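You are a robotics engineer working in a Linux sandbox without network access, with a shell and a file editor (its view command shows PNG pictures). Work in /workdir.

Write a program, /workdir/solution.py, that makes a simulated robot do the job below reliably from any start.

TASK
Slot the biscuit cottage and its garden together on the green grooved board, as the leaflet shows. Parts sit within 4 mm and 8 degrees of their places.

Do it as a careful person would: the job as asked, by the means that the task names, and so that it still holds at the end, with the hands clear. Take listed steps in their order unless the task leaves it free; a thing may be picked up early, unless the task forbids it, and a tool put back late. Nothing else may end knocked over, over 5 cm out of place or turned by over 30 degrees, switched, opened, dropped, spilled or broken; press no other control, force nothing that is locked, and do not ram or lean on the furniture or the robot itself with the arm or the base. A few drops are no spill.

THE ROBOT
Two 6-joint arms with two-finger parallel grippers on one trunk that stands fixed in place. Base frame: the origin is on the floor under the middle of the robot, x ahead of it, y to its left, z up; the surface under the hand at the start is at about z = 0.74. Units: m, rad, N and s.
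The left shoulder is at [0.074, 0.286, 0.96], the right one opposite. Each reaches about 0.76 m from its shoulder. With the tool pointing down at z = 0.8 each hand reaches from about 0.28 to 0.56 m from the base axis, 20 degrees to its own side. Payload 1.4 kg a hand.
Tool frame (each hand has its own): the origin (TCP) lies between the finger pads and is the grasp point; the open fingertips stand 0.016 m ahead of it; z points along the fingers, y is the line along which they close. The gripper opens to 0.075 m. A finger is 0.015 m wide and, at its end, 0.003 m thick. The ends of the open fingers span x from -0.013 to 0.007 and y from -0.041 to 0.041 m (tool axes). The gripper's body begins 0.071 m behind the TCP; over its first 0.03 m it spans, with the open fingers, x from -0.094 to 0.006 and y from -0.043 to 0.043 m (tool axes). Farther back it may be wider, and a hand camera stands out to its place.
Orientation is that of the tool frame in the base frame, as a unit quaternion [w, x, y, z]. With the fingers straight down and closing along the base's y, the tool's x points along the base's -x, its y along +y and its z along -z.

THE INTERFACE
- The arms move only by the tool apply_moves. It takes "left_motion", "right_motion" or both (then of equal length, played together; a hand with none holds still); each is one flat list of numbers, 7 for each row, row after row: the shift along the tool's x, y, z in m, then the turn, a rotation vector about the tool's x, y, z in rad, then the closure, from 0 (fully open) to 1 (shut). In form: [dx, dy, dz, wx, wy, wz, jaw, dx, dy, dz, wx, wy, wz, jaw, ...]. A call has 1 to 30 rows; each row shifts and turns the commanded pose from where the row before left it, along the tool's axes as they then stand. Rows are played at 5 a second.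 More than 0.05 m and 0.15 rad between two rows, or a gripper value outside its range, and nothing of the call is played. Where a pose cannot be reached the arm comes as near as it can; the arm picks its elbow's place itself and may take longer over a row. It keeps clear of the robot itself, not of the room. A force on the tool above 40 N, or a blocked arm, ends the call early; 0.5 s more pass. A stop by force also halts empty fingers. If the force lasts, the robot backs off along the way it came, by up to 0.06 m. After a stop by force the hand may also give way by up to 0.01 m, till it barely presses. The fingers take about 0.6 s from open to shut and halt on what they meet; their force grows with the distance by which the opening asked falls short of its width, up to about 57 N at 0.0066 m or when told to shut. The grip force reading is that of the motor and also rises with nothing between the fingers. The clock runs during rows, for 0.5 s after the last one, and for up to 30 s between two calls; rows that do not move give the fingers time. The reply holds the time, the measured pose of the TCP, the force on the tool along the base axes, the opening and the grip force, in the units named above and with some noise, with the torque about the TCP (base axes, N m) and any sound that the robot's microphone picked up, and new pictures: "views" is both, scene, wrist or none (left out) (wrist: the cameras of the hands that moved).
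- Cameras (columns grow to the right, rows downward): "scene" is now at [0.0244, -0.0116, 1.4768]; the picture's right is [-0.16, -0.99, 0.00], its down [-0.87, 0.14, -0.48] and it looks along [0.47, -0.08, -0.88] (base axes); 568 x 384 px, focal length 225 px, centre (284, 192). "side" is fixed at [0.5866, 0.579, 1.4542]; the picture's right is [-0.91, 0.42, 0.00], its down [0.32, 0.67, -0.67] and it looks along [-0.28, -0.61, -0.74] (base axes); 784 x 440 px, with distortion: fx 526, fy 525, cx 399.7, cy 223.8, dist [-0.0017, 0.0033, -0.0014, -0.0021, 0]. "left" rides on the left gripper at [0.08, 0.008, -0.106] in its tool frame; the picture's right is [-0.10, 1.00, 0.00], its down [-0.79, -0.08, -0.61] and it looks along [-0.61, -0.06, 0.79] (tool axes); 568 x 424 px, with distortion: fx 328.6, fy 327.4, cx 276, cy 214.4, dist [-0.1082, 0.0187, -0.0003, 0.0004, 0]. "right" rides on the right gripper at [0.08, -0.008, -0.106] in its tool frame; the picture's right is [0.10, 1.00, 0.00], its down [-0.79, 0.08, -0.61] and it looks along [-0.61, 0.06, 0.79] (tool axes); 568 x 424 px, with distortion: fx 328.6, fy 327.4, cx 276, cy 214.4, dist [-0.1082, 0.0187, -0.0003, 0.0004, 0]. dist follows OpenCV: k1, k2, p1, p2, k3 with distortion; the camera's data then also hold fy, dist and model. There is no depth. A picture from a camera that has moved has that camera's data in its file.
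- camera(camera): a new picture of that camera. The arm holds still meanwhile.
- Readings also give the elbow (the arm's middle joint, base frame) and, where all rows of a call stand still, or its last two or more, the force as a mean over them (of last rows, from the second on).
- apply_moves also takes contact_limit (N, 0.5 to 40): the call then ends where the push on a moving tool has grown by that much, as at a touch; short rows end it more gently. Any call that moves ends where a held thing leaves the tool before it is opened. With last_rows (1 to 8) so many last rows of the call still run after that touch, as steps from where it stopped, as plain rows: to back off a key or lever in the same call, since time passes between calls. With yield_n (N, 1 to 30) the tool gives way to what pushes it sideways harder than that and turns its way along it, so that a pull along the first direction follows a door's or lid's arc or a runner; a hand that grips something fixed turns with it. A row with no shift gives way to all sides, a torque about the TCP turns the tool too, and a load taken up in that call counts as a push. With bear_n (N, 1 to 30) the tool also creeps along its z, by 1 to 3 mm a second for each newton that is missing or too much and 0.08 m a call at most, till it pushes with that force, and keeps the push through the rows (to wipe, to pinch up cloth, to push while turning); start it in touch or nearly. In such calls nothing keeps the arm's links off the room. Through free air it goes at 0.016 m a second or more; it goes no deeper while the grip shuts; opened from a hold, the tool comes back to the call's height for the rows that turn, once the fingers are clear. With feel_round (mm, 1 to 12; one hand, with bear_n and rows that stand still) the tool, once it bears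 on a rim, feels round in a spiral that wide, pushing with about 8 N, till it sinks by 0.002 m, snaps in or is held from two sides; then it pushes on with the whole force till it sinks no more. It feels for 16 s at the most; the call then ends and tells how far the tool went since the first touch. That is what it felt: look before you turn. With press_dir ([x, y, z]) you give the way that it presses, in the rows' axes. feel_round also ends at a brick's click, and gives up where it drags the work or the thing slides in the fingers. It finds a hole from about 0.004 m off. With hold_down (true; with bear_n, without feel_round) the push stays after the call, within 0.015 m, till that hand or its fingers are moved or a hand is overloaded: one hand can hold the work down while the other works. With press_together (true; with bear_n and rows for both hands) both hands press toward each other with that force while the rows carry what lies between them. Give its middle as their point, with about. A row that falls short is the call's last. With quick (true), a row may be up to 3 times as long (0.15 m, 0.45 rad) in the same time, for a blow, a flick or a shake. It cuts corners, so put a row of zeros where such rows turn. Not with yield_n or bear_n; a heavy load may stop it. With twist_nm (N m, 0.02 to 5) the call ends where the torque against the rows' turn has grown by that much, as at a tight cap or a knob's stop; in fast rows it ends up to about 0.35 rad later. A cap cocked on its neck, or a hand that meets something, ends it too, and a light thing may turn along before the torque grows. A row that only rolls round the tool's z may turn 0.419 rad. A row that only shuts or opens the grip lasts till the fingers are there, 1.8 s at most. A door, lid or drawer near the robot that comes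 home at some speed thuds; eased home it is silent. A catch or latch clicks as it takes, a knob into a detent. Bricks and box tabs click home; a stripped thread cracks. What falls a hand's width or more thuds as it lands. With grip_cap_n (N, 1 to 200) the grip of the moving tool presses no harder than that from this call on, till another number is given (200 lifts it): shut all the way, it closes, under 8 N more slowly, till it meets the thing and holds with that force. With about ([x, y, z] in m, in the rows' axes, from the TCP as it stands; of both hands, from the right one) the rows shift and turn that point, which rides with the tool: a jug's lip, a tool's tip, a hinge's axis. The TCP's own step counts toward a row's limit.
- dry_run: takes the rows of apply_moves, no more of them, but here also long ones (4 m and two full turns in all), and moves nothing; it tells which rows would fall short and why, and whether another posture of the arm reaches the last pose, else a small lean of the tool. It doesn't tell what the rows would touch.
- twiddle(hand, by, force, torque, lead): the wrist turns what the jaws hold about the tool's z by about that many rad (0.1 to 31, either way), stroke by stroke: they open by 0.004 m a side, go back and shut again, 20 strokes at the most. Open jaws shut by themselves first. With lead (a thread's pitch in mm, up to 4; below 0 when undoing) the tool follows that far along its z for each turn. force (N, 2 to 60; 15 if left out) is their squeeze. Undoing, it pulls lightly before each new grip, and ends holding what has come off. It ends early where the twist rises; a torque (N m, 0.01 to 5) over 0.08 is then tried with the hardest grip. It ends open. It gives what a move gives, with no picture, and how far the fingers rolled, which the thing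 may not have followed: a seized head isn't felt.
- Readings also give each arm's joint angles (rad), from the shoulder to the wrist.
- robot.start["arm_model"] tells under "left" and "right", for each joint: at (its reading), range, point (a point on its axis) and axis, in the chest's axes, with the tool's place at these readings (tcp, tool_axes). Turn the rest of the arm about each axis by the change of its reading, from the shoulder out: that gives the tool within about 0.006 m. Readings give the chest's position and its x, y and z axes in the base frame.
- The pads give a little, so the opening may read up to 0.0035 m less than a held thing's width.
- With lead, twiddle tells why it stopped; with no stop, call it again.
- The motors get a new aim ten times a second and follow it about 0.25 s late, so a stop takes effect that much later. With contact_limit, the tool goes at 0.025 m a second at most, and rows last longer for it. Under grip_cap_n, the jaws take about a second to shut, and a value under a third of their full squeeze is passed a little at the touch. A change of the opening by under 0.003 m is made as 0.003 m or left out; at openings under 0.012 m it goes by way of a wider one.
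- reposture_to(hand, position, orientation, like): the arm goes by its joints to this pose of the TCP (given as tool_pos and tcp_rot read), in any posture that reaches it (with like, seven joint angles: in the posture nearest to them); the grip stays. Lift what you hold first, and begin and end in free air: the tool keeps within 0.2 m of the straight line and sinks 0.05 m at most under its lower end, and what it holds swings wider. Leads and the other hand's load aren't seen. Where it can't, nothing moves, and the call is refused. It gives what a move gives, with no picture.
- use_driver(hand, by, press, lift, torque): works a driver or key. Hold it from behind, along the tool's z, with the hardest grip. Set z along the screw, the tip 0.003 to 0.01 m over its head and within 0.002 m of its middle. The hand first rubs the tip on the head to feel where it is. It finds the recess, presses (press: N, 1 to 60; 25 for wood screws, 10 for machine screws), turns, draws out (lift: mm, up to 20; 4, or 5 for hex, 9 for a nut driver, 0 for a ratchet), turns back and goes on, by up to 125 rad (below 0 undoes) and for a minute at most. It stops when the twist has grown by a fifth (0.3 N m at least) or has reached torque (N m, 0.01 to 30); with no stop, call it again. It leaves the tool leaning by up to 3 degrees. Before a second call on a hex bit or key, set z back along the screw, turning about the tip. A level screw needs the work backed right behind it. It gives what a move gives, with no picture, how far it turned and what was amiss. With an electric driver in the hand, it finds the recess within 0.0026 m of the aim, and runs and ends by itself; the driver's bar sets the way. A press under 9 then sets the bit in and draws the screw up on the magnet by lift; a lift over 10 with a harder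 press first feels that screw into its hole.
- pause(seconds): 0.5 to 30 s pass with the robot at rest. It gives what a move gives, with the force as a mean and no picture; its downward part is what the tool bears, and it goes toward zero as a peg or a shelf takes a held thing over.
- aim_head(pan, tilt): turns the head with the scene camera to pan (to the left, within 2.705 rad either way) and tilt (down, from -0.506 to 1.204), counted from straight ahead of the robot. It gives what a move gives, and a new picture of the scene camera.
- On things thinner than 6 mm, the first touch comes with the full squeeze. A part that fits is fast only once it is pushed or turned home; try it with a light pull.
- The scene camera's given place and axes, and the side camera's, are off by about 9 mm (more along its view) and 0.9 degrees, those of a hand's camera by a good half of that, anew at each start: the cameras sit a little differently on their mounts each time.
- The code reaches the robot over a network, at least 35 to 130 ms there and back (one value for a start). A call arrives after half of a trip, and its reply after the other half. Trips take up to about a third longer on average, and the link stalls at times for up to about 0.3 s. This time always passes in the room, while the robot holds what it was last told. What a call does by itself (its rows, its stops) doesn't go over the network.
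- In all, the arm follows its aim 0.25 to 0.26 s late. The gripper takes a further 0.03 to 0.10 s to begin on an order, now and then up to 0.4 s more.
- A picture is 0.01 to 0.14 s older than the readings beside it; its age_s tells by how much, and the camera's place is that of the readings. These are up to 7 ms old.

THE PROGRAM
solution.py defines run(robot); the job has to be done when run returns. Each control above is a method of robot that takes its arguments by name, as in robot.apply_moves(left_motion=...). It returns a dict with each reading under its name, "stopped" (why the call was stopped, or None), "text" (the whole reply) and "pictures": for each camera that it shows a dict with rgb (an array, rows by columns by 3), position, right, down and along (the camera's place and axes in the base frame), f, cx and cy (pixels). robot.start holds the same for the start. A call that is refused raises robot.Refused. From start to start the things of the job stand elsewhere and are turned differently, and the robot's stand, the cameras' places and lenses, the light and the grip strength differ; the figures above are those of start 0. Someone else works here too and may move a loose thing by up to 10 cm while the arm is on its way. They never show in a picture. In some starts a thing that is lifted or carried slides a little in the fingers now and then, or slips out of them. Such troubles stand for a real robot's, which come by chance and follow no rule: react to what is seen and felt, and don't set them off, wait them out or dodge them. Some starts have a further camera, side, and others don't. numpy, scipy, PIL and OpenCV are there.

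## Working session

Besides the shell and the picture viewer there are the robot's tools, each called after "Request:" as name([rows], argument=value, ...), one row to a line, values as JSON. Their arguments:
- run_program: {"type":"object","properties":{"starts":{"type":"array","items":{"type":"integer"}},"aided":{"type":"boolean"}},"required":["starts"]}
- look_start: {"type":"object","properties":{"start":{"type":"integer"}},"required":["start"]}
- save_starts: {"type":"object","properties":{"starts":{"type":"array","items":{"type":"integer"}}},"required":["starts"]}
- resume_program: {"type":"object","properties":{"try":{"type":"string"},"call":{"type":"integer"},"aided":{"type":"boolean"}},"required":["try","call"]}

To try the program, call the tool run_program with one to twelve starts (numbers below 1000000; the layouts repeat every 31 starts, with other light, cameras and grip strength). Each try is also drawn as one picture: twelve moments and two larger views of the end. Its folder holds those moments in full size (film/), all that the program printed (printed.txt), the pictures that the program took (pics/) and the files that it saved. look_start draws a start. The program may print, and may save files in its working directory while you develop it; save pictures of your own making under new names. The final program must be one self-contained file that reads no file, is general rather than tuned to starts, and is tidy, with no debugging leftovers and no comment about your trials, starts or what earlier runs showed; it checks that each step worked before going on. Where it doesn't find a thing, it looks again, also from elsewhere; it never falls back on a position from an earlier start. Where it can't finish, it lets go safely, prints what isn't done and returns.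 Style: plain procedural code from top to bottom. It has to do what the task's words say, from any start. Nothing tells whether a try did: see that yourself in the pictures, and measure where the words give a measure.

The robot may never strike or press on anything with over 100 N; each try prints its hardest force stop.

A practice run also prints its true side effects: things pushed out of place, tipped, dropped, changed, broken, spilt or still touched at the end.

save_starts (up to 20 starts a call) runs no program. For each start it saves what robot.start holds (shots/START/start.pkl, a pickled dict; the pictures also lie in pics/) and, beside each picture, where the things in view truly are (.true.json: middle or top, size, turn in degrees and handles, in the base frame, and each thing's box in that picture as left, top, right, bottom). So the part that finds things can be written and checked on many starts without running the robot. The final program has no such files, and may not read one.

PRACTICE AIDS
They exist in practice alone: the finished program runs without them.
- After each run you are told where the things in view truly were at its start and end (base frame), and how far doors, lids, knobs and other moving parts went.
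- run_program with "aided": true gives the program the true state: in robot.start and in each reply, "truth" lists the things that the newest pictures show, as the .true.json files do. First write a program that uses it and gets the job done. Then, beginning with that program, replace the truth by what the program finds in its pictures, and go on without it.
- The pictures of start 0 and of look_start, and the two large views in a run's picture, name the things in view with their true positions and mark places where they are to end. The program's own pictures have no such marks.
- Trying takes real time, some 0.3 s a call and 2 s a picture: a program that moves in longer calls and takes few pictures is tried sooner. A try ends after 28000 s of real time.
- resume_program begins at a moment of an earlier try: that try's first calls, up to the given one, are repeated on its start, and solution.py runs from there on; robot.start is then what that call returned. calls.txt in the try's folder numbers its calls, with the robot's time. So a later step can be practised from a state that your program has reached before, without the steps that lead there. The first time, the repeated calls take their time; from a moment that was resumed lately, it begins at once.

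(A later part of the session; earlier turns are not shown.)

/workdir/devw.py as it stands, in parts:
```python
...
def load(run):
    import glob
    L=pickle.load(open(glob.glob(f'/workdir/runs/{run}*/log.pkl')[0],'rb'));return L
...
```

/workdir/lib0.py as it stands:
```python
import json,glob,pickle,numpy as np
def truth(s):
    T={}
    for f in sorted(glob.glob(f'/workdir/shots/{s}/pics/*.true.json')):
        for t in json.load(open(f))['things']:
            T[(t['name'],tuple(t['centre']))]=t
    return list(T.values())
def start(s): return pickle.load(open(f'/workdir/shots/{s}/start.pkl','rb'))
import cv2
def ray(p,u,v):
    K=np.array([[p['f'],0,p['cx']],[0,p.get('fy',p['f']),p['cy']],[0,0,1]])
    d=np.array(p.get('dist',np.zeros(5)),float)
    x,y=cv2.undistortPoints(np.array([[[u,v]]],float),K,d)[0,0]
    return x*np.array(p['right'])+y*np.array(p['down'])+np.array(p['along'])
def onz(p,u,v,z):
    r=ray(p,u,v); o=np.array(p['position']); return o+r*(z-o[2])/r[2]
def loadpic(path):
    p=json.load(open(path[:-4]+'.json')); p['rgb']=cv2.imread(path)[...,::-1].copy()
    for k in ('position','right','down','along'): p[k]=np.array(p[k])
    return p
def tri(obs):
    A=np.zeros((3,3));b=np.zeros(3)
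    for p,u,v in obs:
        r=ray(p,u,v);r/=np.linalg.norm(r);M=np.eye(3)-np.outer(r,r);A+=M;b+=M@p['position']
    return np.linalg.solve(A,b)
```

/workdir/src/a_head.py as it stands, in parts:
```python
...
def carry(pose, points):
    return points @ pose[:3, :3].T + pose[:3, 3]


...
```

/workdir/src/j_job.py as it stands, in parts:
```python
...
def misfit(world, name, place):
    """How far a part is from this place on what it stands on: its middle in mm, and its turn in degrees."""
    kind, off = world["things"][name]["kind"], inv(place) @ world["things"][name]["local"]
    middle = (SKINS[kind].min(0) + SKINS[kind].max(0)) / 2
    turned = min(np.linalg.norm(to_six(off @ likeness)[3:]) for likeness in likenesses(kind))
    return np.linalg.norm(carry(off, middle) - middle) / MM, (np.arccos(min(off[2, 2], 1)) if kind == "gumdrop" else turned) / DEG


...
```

```bash
cd /workdir; for d in runs/037*; do echo "== $d"; awk '/TAKE/{t=$3" "$5" "$6" tilt"$(NF-9)} /lower/{ if (NF>12 || $3=="False") {$1="";print t,$0}}' $d/dev.txt | cut -c1-330; done
```

```text
== runs/037_start31
cleft 8 right tilttilt  lower False 12.8/0.6/-3 11.6/2.1/3 10.3/2.6/10 13.5/0.6/-3 10.9/1.4/2 10.3/1.6/10 W 10.5/2.2/10 10.2/2.1/15 12.3/0.7/-0 10.5/0.6/6 10.1/1.0/14 W 10.3/1.8/14 10.4/2.0/15
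pointed 9 right tilttilt  lower True 77.5/0.4/2 71.1/1.2/3 61.7/1.4/1 52.7/0.6/0 47.6/1.7/3 39.3/0.3/3 31.2/1.9/3 23.6/0.8/3 14.9/1.2/2 11.7/2.2/7 14.0/0.3/-1 11.8/1.4/5 9.2/1.7/10 W 5.4/1.8/7 2.2/3.6/11
gable left edge+0 tilttilt  lower True 64.9/0.5/1 59.3/1.1/3 48.7/1.1/0 43.7/2.4/3 35.2/0.4/3 27.9/0.7/4 18.6/0.6/2 11.3/0.8/3 4.5/0.9/4 1.4/2.1/7
gable left face+0 tilttilt  lower False 66.9/0.7/2 58.5/1.7/2 51.5/0.4/3 44.6/1.6/3 36.7/0.7/3 29.9/0.8/4 21.7/1.1/4 14.7/1.7/5 6.2/0.9/4 4.8/1.1/11 W 4.2/0.9/10 4.1/1.0/13 W 3.4/0.7/12 3.4/0.3/12
gable left face+0 tilttilt  lower True 66.9/0.5/0 61.9/1.7/3 52.8/1.1/1 46.6/1.1/3 38.1/0.8/3 30.7/0.9/3 22.8/0.3/3 14.7/1.0/3 9.1/2.2/5 6.6/2.3/11 9.3/1.2/-1 7.6/1.6/6 4.9/2.1/11 W 3.0/1.2/9 3.2/1.3/12 W 2.2/1.5/11 2.2/1.6/11
fence left edge-49 tilttilt  lower True 13.5/0.7/1 6.0/0.1/2 4.7/2.2/8 7.4/1.3/-3 6.0/3.9/3 5.6/4.8/11 W 4.3/8.8/10 3.7/8.9/13 6.2/1.6/-1 5.3/2.3/6 3.8/4.8/11 W 2.5/7.7/10 2.5/8.5/11
== runs/037_start50
pointed 9 right tilttilt  lower True 78.4/0.8/3 68.7/0.3/1 61.3/1.4/2 54.0/1.0/2 44.5/1.2/1 38.0/1.5/3 29.2/0.5/2 21.6/0.4/2 13.8/0.7/2 6.2/0.9/3 -0.7/0.3/4
gable left edge-21 tilttilt  lower True 62.4/0.8/-8 57.0/0.2/-6 55.1/3.0/-0 45.6/0.7/-1 37.9/0.8/-1 30.8/0.4/-0 22.0/0.7/-1 14.4/0.1/-1 6.4/0.5/-1 1.2/1.6/2 0.3/1.9/4
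gable left edge-28 tilttilt  lower True 66.2/2.2/-3 58.8/0.9/-2 51.6/0.4/-1 42.7/0.6/-2 35.1/1.1/-2 27.1/0.2/-2 19.0/0.8/-2 11.2/1.0/-2 3.3/0.6/-2 1.5/1.2/2 0.6/2.0/4
== runs/037_start74
cleft 8 right tilttilt  lower False 13.1/0.8/0 8.0/2.6/3 7.3/2.7/11 9.4/0.9/-2 7.4/2.7/4 6.9/3.1/12 W 6.9/7.6/12 6.6/6.4/14 9.2/4.4/-1 8.4/2.3/6 7.1/4.0/13 W 6.1/13.0/12 5.9/13.1/14
pointed 9 right tilttilt  lower True 76.9/0.7/-3 71.9/1.8/-0 62.0/2.1/-2 56.4/2.1/0 49.1/0.3/1 39.5/1.5/-0 32.0/0.2/-0 24.1/0.1/0 17.2/0.5/1 12.1/0.8/4 7.3/1.7/7 2.3/1.9/10 0.7/1.6/10
gable left edge-21 tilttilt  lower True 63.8/0.8/-1 57.7/1.4/1 49.6/0.4/0 42.1/1.4/1 34.2/0.9/1 25.9/0.8/1 18.2/1.1/1 10.1/0.6/1 2.1/0.6/1 1.8/1.5/4 1.6/2.7/8
gable left edge-28 tilttilt  lower True 66.3/0.8/-3 61.1/1.2/-0 52.3/0.6/-1 44.9/0.8/-0 37.1/1.1/-0 29.9/0.6/0 21.6/0.6/-0 13.2/1.0/-1 6.4/1.2/1 1.7/2.0/4 1.7/3.1/8 1.4/3.6/11
frog right edge+0 tilt0  lower False 14.2/0.9/-1 9.3/2.1/2 7.9/1.7/9 W 7.6/1.2/8 7.0/1.0/14 W 6.9/1.2/14 6.7/1.1/15
== runs/037_start80
pointed 9 right tilttilt  lower True 72.0/0.5/-8 66.8/0.2/-5 58.5/1.5/-5 55.9/1.9/0 40.9/2.3/-7 41.7/1.4/2 34.8/2.2/3 21.5/2.0/-3 19.7/0.7/4 11.1/1.2/3 2.1/0.9/2 2.2/2.3/6 2.5/3.5/11 1.8/3.5/14
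gable left edge-42 tilttilt  lower True 66.3/0.8/-2 58.6/1.3/-1 50.1/0.8/-1 42.3/0.8/-1 35.5/0.3/-0 26.4/0.7/-1 19.8/0.5/0 11.1/1.2/-0 1.4/0.7/-2 -0.2/0.9/-0
gable left edge-49 tilttilt  lower True 63.0/0.7/-3 56.7/0.9/-1 48.2/0.4/-2 41.5/0.7/-0 31.8/1.6/-2 26.4/2.3/1 26.2/8.8/8 29.0/1.2/-5 24.2/1.2/-2 16.4/0.7/-2 9.0/1.2/-1 1.9/0.9/-0 -1.0/1.4/1
gate right edge-21 tilt0  lower False 16.3/0.5/-4 15.2/3.5/3 7.3/0.9/2 7.1/0.9/10 W 6.8/0.7/10 6.3/0.6/15 W 4.0/1.7/13 3.8/1.6/13
fence right edge-7 tilt0  lower False 13.7/1.1/-4 11.2/2.8/2 8.4/1.5/7 W 8.2/1.7/7 7.6/1.5/14 W 5.9/2.5/12 5.1/2.8/15
== runs/037_start84
pointed 9 right tilttilt  lower True 74.9/0.6/-1 69.0/0.4/1 61.2/1.3/1 53.9/1.4/2 47.0/0.6/3 38.3/0.5/2 30.1/0.7/2 20.7/1.4/1 12.7/0.2/1 5.7/0.7/2 0.5/0.8/4
gable left edge-7 tilttilt  lower True 64.7/0.5/1 58.2/0.5/2 49.8/0.5/2 40.9/0.9/1 33.0/0.2/1 24.9/1.0/1 16.9/1.0/1 9.6/0.8/2 7.7/1.4/8 W 8.2/2.6/8 7.1/2.8/14 9.1/0.1/-2 7.0/0.4/4 0.2/0.6/5
gable left edge-28 tilttilt  lower True 64.5/0.6/1 56.9/1.3/1 48.6/0.3/1 41.7/1.1/2 34.0/0.8/2 25.7/0.9/2 16.5/1.4/1 8.8/0.5/1 1.2/0.5/2 -0.7/0.9/3
fence right edge-14 tilttilt  lower False 14.2/0.5/-0 10.0/1.3/3 10.2/0.9/12 W 8.7/3.7/10 7.4/4.2/15 11.7/0.6/-0 8.8/0.4/5 7.7/1.4/12 W 5.0/6.0/9 4.5/6.0/15
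fence right edge-14 tilttilt  lower True 15.4/0.8/-1 9.3/0.6/1 6.8/1.2/6 3.3/2.8/11 5.5/2.5/-4 4.5/2.5/3 3.6/2.4/8 W 1.9/2.4/7 1.4/2.3/10
== runs/037_start87
wall left edge-42 tilttilt  lower False 13.6/0.8/-7 14.1/2.4/2 10.4/2.4/6 9.9/4.2/13 10.2/1.7/-7 10.7/2.8/2 9.9/4.9/9 9.4/7.0/16
pointed 9 right tilttilt  lower True 75.3/0.2/-2 71.4/2.5/2 61.7/1.5/0 54.6/0.6/1 46.8/0.4/1 37.8/0.3/0 30.9/1.5/2 23.0/0.3/2 14.9/0.6/1 6.9/0.8/2 0.5/1.8/3
gable left edge-35 tilttilt  lower True 63.1/0.7/-11 63.2/2.7/-3 53.9/1.5/-4 49.3/1.5/-1 38.9/0.9/-3 32.3/0.8/-1 23.9/0.6/-2 16.4/1.2/-1 9.1/0.3/-1 0.7/0.3/-1
gable left edge-42 tilttilt  lower True 63.6/0.9/-5 59.3/0.3/-1 51.3/0.5/-1 41.6/1.6/-3 34.8/0.6/-2 26.9/0.8/-2 18.1/0.6/-3 11.0/0.8/-2 3.5/0.6/-1 0.9/1.7/2
toadstool right edge-7 tilttilt  lower False 10.8/0.8/-5 10.3/1.0/3 9.8/1.1/10 W 9.9/2.9/10 9.5/2.9/15 11.9/3.0/-3 10.3/1.8/3 9.8/1.9/11 12.2/0.5/-3 10.2/1.5/3 9.7/1.4/11 W 9.7/2.2/11 9.0/2.5/15
toadstool right edge-7 tilttilt  lower False 12.4/0.5/-3 9.8/1.3/3 9.0/1.6/10 W 9.6/2.5/10 8.9/2.4/15 11.9/0.8/-2 9.4/1.3/4 9.6/0.9/12 W 9.3/3.1/12 8.7/2.8/15
gate right edge-7 tilt0  lower False 15.3/0.4/-1 11.2/0.5/3 10.4/0.5/10 W 9.5/1.6/9 8.6/1.8/14 10.3/0.5/-3 9.6/0.7/4 9.2/1.0/12 W 9.0/1.2/12 8.5/1.0/14
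gate right edge-7 tilt0  lower False 11.9/1.1/-6 9.6/0.9/-1 9.3/0.2/7 W 9.6/0.9/7 8.1/1.0/14 W 5.0/4.5/11 4.4/4.7/13
== runs/037_start88
wall left edge-35 tilttilt  lower False 13.9/0.2/0 8.7/1.4/3 8.4/3.5/11 12.6/1.4/-2 8.8/1.2/3 8.0/4.5/10 W 7.3/6.7/9 6.8/6.7/16 12.4/0.3/1 8.1/4.1/5 7.0/4.2/12 W 6.1/5.6/11 6.4/6.3/18
pointed 9 right tilttilt  lower True 75.4/0.6/-2 71.4/1.4/2 64.2/1.3/3 53.9/2.0/1 49.5/2.4/4 40.8/0.2/3 32.9/0.5/3 24.5/0.1/3 16.6/0.4/3 9.0/0.7/4 0.7/0.3/3
gable left edge-28 tilttilt  lower True 67.2/0.5/2 59.1/1.3/2 50.1/1.4/1 42.6/0.4/1 34.5/1.6/1 26.8/0.5/1 17.8/0.9/0 10.4/0.3/1 2.0/1.4/0 0.5/0.5/3
gable left edge-35 tilttilt  lower True 62.6/0.7/-2 59.1/0.7/2 49.6/1.0/0 42.1/0.9/1 35.0/0.7/2 27.8/1.0/2 18.4/1.0/1 10.8/0.4/1 3.2/1.1/2 0.6/2.0/4
== runs/037_start91
pointed 9 right tilttilt  lower True 78.0/0.4/-4 72.6/1.7/-1 69.7/1.1/4 60.7/0.5/3 54.5/1.5/5 45.0/1.2/3 38.5/0.5/5 25.3/0.8/-0 22.7/1.6/5 11.2/1.1/1 5.3/0.6/3 -0.4/0.3/5
gable left edge-56 tilttilt  lower True 66.1/0.7/-2 59.2/0.9/-1 53.5/1.0/1 43.5/1.1/-1 38.2/0.9/2 28.7/0.6/1 19.4/0.6/-1 13.2/1.0/1 4.4/0.5/0 1.4/1.0/3 1.1/1.2/6
gable left edge-49 tilttilt  lower False 64.2/0.7/-1 58.8/1.1/1 50.4/1.0/1 41.4/0.9/-0 34.6/0.8/1 26.5/0.6/1 18.6/1.1/1 18.1/0.8/9 W 14.6/1.3/5 14.4/1.0/13 W 12.6/4.2/11
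gable left edge-49 tilttilt  lower False 62.8/0.6/-2 55.4/0.7/-1 51.7/1.4/3 39.6/1.7/-1 33.4/0.7/1 26.5/0.9/2 16.5/0.5/-0 10.9/0.6/2 6.1/1.0/5
gable left edge-49 tilttilt  lower True 67.4/0.4/-0 62.1/0.5/2 54.0/0.6/2 43.6/0.5/-0 36.4/0.7/0 29.2/1.5/1 21.9/1.4/2 13.2/0.9/1 5.0/1.5/1 0.8/1.1/4
```

```bash
cd /workdir; for d in runs/037*; do awk -v D=${d##*start} '/TAKE/{t=$3" "$5" "$6; to=$(NF-3)" "$(NF-2)} /TRUE-EST/{p2=p1; s=$0; sub(/.*TRUE-EST/,"",s); p1=$4" "$7" "s} / lower /{ if ($3=="False" && t!~/gable|pointed|roof/) {print D,t,to," | ",p2," | ",p1," | ",$4,$5,$6}}' $d/dev.txt | sed 's/  */ /g' | cut -c1-230; done
```

```text
31 cleft 8 right [82. 56.] | left 8 [-2.8 -1.2 -4. ] tilt 1/2 | right 8 [-0.5 -1. -0.8] tilt 1/2 | 12.8/0.6/-3 11.6/2.1/3 10.3/2.6/10
74 cleft 8 right [82. 56.] | left 8 [-1.6 -0.6 -0.5] tilt 1/2 | right 8 [-1.3 -0.1 -0.4] tilt 1/1 | 13.1/0.8/0 8.0/2.6/3 7.3/2.7/11
74 frog right edge+0 62. -34.] | left 0.62 [-0.1 -1.5 -0. ] tilt 0/0 | right 0.44 [-0.2 -0.9 -0.2] tilt 0/0 | 14.2/0.9/-1 9.3/2.1/2 7.9/1.7/9
80 gate right edge-21 0. -92.] | left 0.66 [1.1 0.4 0.7] tilt 5/9 | right 0.45 [0.9 0.7 0.9] tilt 5/9 | 16.3/0.5/-4 15.2/3.5/3 7.3/0.9/2
80 fence right edge-7 72. -92.] | left 0.64 [0.4 1. 0.3] tilt 1/4 | right 0.3 [0.3 0.7 0.1] tilt 1/4 | 13.7/1.1/-4 11.2/2.8/2 8.4/1.5/7
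84 fence right edge-14 [-132. -40.] | left 0.58 [ 0.6 -1.3 0.1] tilt 2/0 | right 0.65 [ 1.2 -1.2 -0. ] tilt 2/4 | 14.2/0.5/-0 10.0/1.3/3 10.2/0.9/12
87 wall left edge-42 [-9. 36.] | right 0.5 [-3.5 -1.2 -0.7] tilt 4/2 | left 0.32 [-3.1 -1. -0.8] tilt 4/3 | 13.6/0.8/-7 14.1/2.4/2 10.4/2.4/6
87 toadstool right edge-7 [-85. -52.] | left 0.72 [-0.6 -0.7 0.2] tilt 1/1 | right 0.5 [-0.5 -0.4 0.1] tilt 1/1 | 10.8/0.8/-5 10.3/1.0/3 9.8/1.1/10
87 toadstool right edge-7 [-85. -52.] | left 0.67 [-0.4 1.1 -1.4] tilt 2/1 | right 0.48 [-0.1 -0.6 -0.5] tilt 2/1 | 12.4/0.5/-3 9.8/1.3/3 9.0/1.6/10
87 gate right edge-7 0. -92.] | left 0.71 [-1.3 1.3 -1.9] tilt 1/2 | right 0.53 [-1. -0.6 -0.7] tilt 1/2 | 15.3/0.4/-1 11.2/0.5/3 10.4/0.5/10
87 gate right edge-7 0. -92.] | left 0.58 [-0.2 0.2 -1.1] tilt 8/0 | right 0.35 [-0.4 -0.9 -0.3] tilt 8/0 | 11.9/1.1/-6 9.6/0.9/-1 9.3/0.2/7
88 wall left edge-35 [-81. 36.] | right 0.59 [1.1 0. 0.9] tilt 1/1 | left 0.53 [ 1. -1. 0.8] tilt 1/1 | 13.9/0.2/0 8.7/1.4/3 8.4/3.5/11
```

```bash
cd /workdir; cat > v/agg.py <<'E'
import sys;sys.path.insert(0,'/workdir')
from devw import *
import glob,collections
R=collections.defaultdict(list)
for d in sorted(glob.glob('/workdir/runs/03[057]*/')):
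    try: S=pickle.load(open(d+'steps.pkl','rb'))
    except: continue
    if not S: continue
    w=S[-1]['world']
    for n,t in w['things'].items():
        if t['parent']=='board':
            k=t['kind'];mid=(SKINS[k].min(0)+SKINS[k].max(0))/2*(1,1,0)
            j=min(range(len(PLACES[k])),key=lambda j:misfit(w,n,PLACES[k][j])[0]);P=PLACES[k][j]
            if misfit(w,n,P)[0]<4: R[k,j].append((carry(t['local'],mid)-carry(P,mid))*1e3)
for k,v in sorted(R.items()): print(k,len(v),np.median(v,0).round(1),np.std(v,0).round(1),PLACES[k[0]][k[1]][:2,3]*1e3)
E
python v/agg.py; grep -c " lower True" runs/03[057]*/dev.txt | awk -F: '{s+=$2}END{print s}';  grep -c " lower False" runs/03[057]*/dev.txt | awk -F: '{s+=$2}END{print s}'
```

```text
('cleft tree', 0) 20 [ 0.1 -0.1  0.2] [0.3 0.2 0.2] [82.  55.5]
('fence', 0) 11 [ 0.1  0.2 -0.4] [0.5 0.6 0.7] [-132.   -39.5]
('fence', 1) 11 [ 0.  -0.2 -0.1] [0.2 0.3 0.2] [132.  -39.5]
('fence', 2) 12 [ 0.  -0.1 -0.2] [0.3 0.6 0.2] [-72.  -91.5]
('fence', 3) 11 [-0.  -0.2 -0.1] [0.1 0.3 0.1] [ 72.  -91.5]
('frog', 0) 16 [-0.1  0.  -0. ] [0.3 0.2 0.1] [ 62.  -34.5]
('gable', 0) 19 [-0.1  0.1  0.3] [0.3 0.2 0.2] [-45.    0.5]
('gable', 1) 19 [0.  0.3 0.4] [0.2 0.4 0.2] [-45.   70.5]
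('gate', 0) 12 [ 0.1 -0.1 -0.2] [0.2 0.1 0.2] [  0.  -91.5]
('gumdrop', 0) 14 [ 0.1 -0.1 -0.6] [0.4 0.5 0.4] [-45.    0.5]
('gumdrop', 1) 14 [ 0.2  0.  -0.7] [0.4 0.5 0.3] [-45.   70.5]
('pointed tree', 0) 19 [0.2 0.1 0.1] [0.4 0.3 0.2] [82.  55.5]
('roof', 0) 16 [0.4 0.5 0.1] [0.2 0.4 0.2] [-9.83227959 35.5       ]
('roof', 1) 18 [-0.4  0.3 -0.1] [0.4 0.4 0.2] [-80.16772041  35.5       ]
('toadstool', 0) 16 [-0.  0.  0.] [0.3 0.2 0.1] [-85.  -52.5]
('wall', 0) 20 [ 0.1 -0.  -0.2] [0.2 0.3 0.2] [-81.   35.5]
('wall', 1) 20 [-0.   0.  -0.2] [0.1 0.3 0.2] [-9.  35.5]
282
72
```

```bash
cd /workdir; cat > v/low.py <<'E'
import glob,re,collections,sys
C=collections.Counter()
for d in sorted(glob.glob('/workdir/runs/%s*/dev.txt'%sys.argv[1])):
    for l in open(d):
        p=l.split()
        if len(p)>2 and p[1]=='TAKE': k=p[2];g='face' if 'face' in l else 'edge';tr=0
        if len(p)>2 and p[1]=='lower':
            tr+=1;h=[float(x.split('/')[0]) for x in p[3:] if x!='W'];up=sum(b>a+1.5 for a,b in zip(h,h[1:]))
            kk=k if k in('gable','roof','pointed','gumdrop') else 'groove'
            C[kk,g,p[2],'W%d'%p.count('W'),'c%d'%min(up,1)]+=1
for k,v in sorted(C.items()): print(*k,v)
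E
python v/low.py 03[57] | column -c 200
```

```text
bash: column: command not found
Exception ignored on flushing sys.stdout:
BrokenPipeError: [Errno 32] Broken pipe
```

```bash
cd /workdir; python v/low.py 03[57] | paste - - - -; grep -h -A0 " lower " runs/037*/dev.txt >/dev/null; for d in runs/037*; do awk -v D=${d##*start} '/TAKE/{t=$3" "$5" "$6} / lower /{ if (t~/roof/) {$1="";print D,t,$0}}' $d/dev.txt | cut -c1-200; done
```

```text
gable edge False W0 c0 1	gable edge False W2 c0 1	gable edge True W0 c0 29	gable edge True W0 c1 1
gable edge True W1 c1 1	gable face False W2 c0 1	gable face True W2 c1 1	groove edge False W0 c0 1
groove edge False W1 c0 9	groove edge False W2 c0 12	groove edge False W2 c1 7	groove edge True W0 c0 92
groove edge True W0 c1 7	groove edge True W1 c0 10	groove edge True W1 c1 1	groove edge True W2 c0 1
groove edge True W2 c1 1	groove face True W0 c0 14	groove face True W1 c0 1	groove face True W2 c0 1
gumdrop edge True W0 c0 23	gumdrop edge True W0 c1 1	pointed edge False W0 c0 1	pointed edge False W1 c0 1
pointed edge False W2 c0 1	pointed edge True W0 c0 16	pointed edge True W1 c1 1	roof edge False W2 c0 4
roof edge True W0 c0 28	roof edge True W0 c1 1	roof edge True W1 c0 1	
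31 roof right edge-42  lower True 18.7/0.4/-1 14.0/1.3/-1 10.3/1.3/1 4.7/1.3/-0 0.1/1.5/0
31 roof left edge+0  lower True 16.9/0.4/-1 13.1/2.5/0 9.0/1.0/1 3.9/1.4/1 -0.2/1.7/2
50 roof right edge-49  lower True 20.5/0.8/2 10.9/2.0/-3 4.3/1.5/-5 2.3/0.4/-2 1.8/0.9/2 1.3/1.3/5 0.7/1.3/8
50 roof left edge-14  lower True 18.3/0.6/1 13.3/1.7/1 9.8/1.7/2 3.5/1.3/1 0.2/1.7/3
74 roof left edge-42  lower True 16.9/0.7/-6 13.5/1.1/-5 7.4/0.7/-6 4.0/0.8/-4 0.6/0.8/-2
74 roof left edge-14  lower True 17.7/0.5/1 12.9/1.4/1 7.8/1.2/1 2.3/0.8/1 1.0/2.0/4
80 roof left edge-42  lower True 17.8/0.9/1 9.6/2.5/-3 8.2/1.1/1 -0.2/1.4/-3
80 roof left edge+0  lower True 18.1/0.3/-0 13.3/0.8/0 9.3/1.0/1 3.4/0.8/0 0.0/1.0/2
84 roof right edge-42  lower True 16.8/0.8/-1 13.1/1.9/0 11.9/2.8/4 11.1/5.7/8 13.3/2.4/-2 11.9/2.1/1 7.5/2.0/2 1.9/1.0/1 -0.4/1.7/3
84 roof left edge-14  lower True 16.6/0.5/-2 11.9/1.5/-1 8.9/0.9/1 3.2/0.8/-0 -0.3/0.9/1
87 roof right edge-42  lower True 14.4/0.4/-11 7.5/1.4/-10 0.8/0.7/-10
87 roof left edge-14  lower True 17.9/0.9/0 13.9/2.3/1 9.6/3.0/2 5.6/1.2/3 1.1/1.8/3
88 roof left edge-42  lower True 15.8/0.7/-5 11.1/0.2/-4 6.5/0.5/-4 1.3/0.8/-4 2.1/1.4/0 1.5/1.3/4 -1.3/1.6/4
91 roof right edge-14  lower True 20.0/0.5/3 14.3/1.1/2 9.9/1.4/3 6.0/1.4/4 -0.3/1.3/3
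91 roof left edge-7  lower True 17.3/0.7/2 13.9/1.6/3 12.1/1.2/7 8.7/1.0/8 7.1/1.1/12 W -1.9/0.7/3
```

```bash
cd /workdir; grep -H -E "SEEK|sought" runs/0[123]*/dev.txt | sed 's/runs.//;s/.dev.txt//;s/  */ /g' | paste - - | cut -c1-170 | grep -v -E "019_|017_" | head -30; grep -H -E "SEEK (board|house|garden)" runs/01[79]*/dev.txt | cut -c1-100 | head
```

```text
030_start21: 117 SEEK gumdrop 2 [400. 0. 0.] call 39	030_start21: 156 sought False gumdrop 2 [400. 0. 0.]
030_start43: 122 SEEK gumdrop 2 [ 705. -146. 740.] call 39	030_start43: 228 sought False gumdrop 2 [400. 0. 0.]
030_start56:1135 SEEK gumdrop 2 [ 441. -347. 826.] call 531	030_start56:1142 sought True gumdrop 2 [ 468. -375. 740.]
035_start43: 58 SEEK board [379. -34. 740.] call 8	035_start43: 75 sought True board [ 359. -101. 740.]
035_start43: 642 SEEK roof 2 [ 447. -122. 821.] call 269	035_start43: 657 sought True roof 2 [ 518. -106. 740.]
035_start49: 863 SEEK roof 1 [456. 68. 821.] call 396	035_start49:1138 sought False roof 1 [400. 0. 0.]
035_start57: 57 SEEK board [404. -3. 740.] call 6	035_start57: 74 sought True board [406. -3. 740.]
035_start60: 824 SEEK gumdrop 1 [ 348. -258. 740.] call 367	035_start60: 834 sought True gumdrop 1 [ 293. -342. 740.]
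037_start88: 564 SEEK roof 1 [469. 63. 861.] call 279	037_start88: 574 sought True roof 1 [446. 99. 740.]
runs/019_start12/dev.txt:  51 SEEK board [378. -40. 740.] call 14
```

```bash
cd /workdir; cp -r src src_v5; cat ed.py; grep -n "arm_gap(\|best_station(" src/*.py | cut -c1-170
```

```text
def sub(f,*pairs):
    s=open('/workdir/src/'+f).read()
    for a,b in pairs:
        assert s.count(a)==1,(f,s.count(a),a)
        s=s.replace(a,b)
    open('/workdir/src/'+f,'w').write(s)
def redo(f,start,end,new):
    s=open('/workdir/src/'+f).read();a=s.index(start);b=s.index(end,a+1) if end else len(s)
    open('/workdir/src/'+f,'w').write(s[:a]+new+s[b:])
src/g_plan.py:54:def arm_gap(around, shoulder, joints, opening, held=np.zeros((0, 3)), every=1):
src/g_plan.py:168:def best_station(around, shoulder, found, opening, budget):
src/g_plan.py:174:        room = min(arm_gap(around[station["name"]], shoulder, joints_for(shoulder, tool), opening)
src/g_plan.py:200:        pick = best_station(around, shoulder, picks, opening_for(grip, 8 * MM), budget - places[0]["cost"])
src/g_plan.py:201:        place = pick and best_station({**around, None: around[pick["name"]]}, shoulder, places,
src/h_move.py:111:        room = min(room, arm_gap(around, shoulder_of(world, hand), joints, opening, held, 2))
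src/i_look.py:124:        if arm_gap(around, shoulder, joints, FULL_OPENING) > 20 * MM:
src/i_look.py:197:                     if arm_gap(around, shoulder_of(world, hand), joints, FULL_OPENING) == FAR)
src/i_look.py:223:               if arm_gap(around, shoulder_of(world, hand), joints, FULL_OPENING) > 0.035]
src/j_job.py:22:            room = min(room, arm_gap(around, shoulder, joints, opening))
src/j_job.py:242:        seat = best_station({None: surroundings(world, [name])}, shoulder_of(world, hand),
src/j_job.py:301:        if cost < np.inf and all(arm_gap(around, shoulder, joints_for(shoulder, pose @ each), RAKE_OPENING[kind]) > least
```

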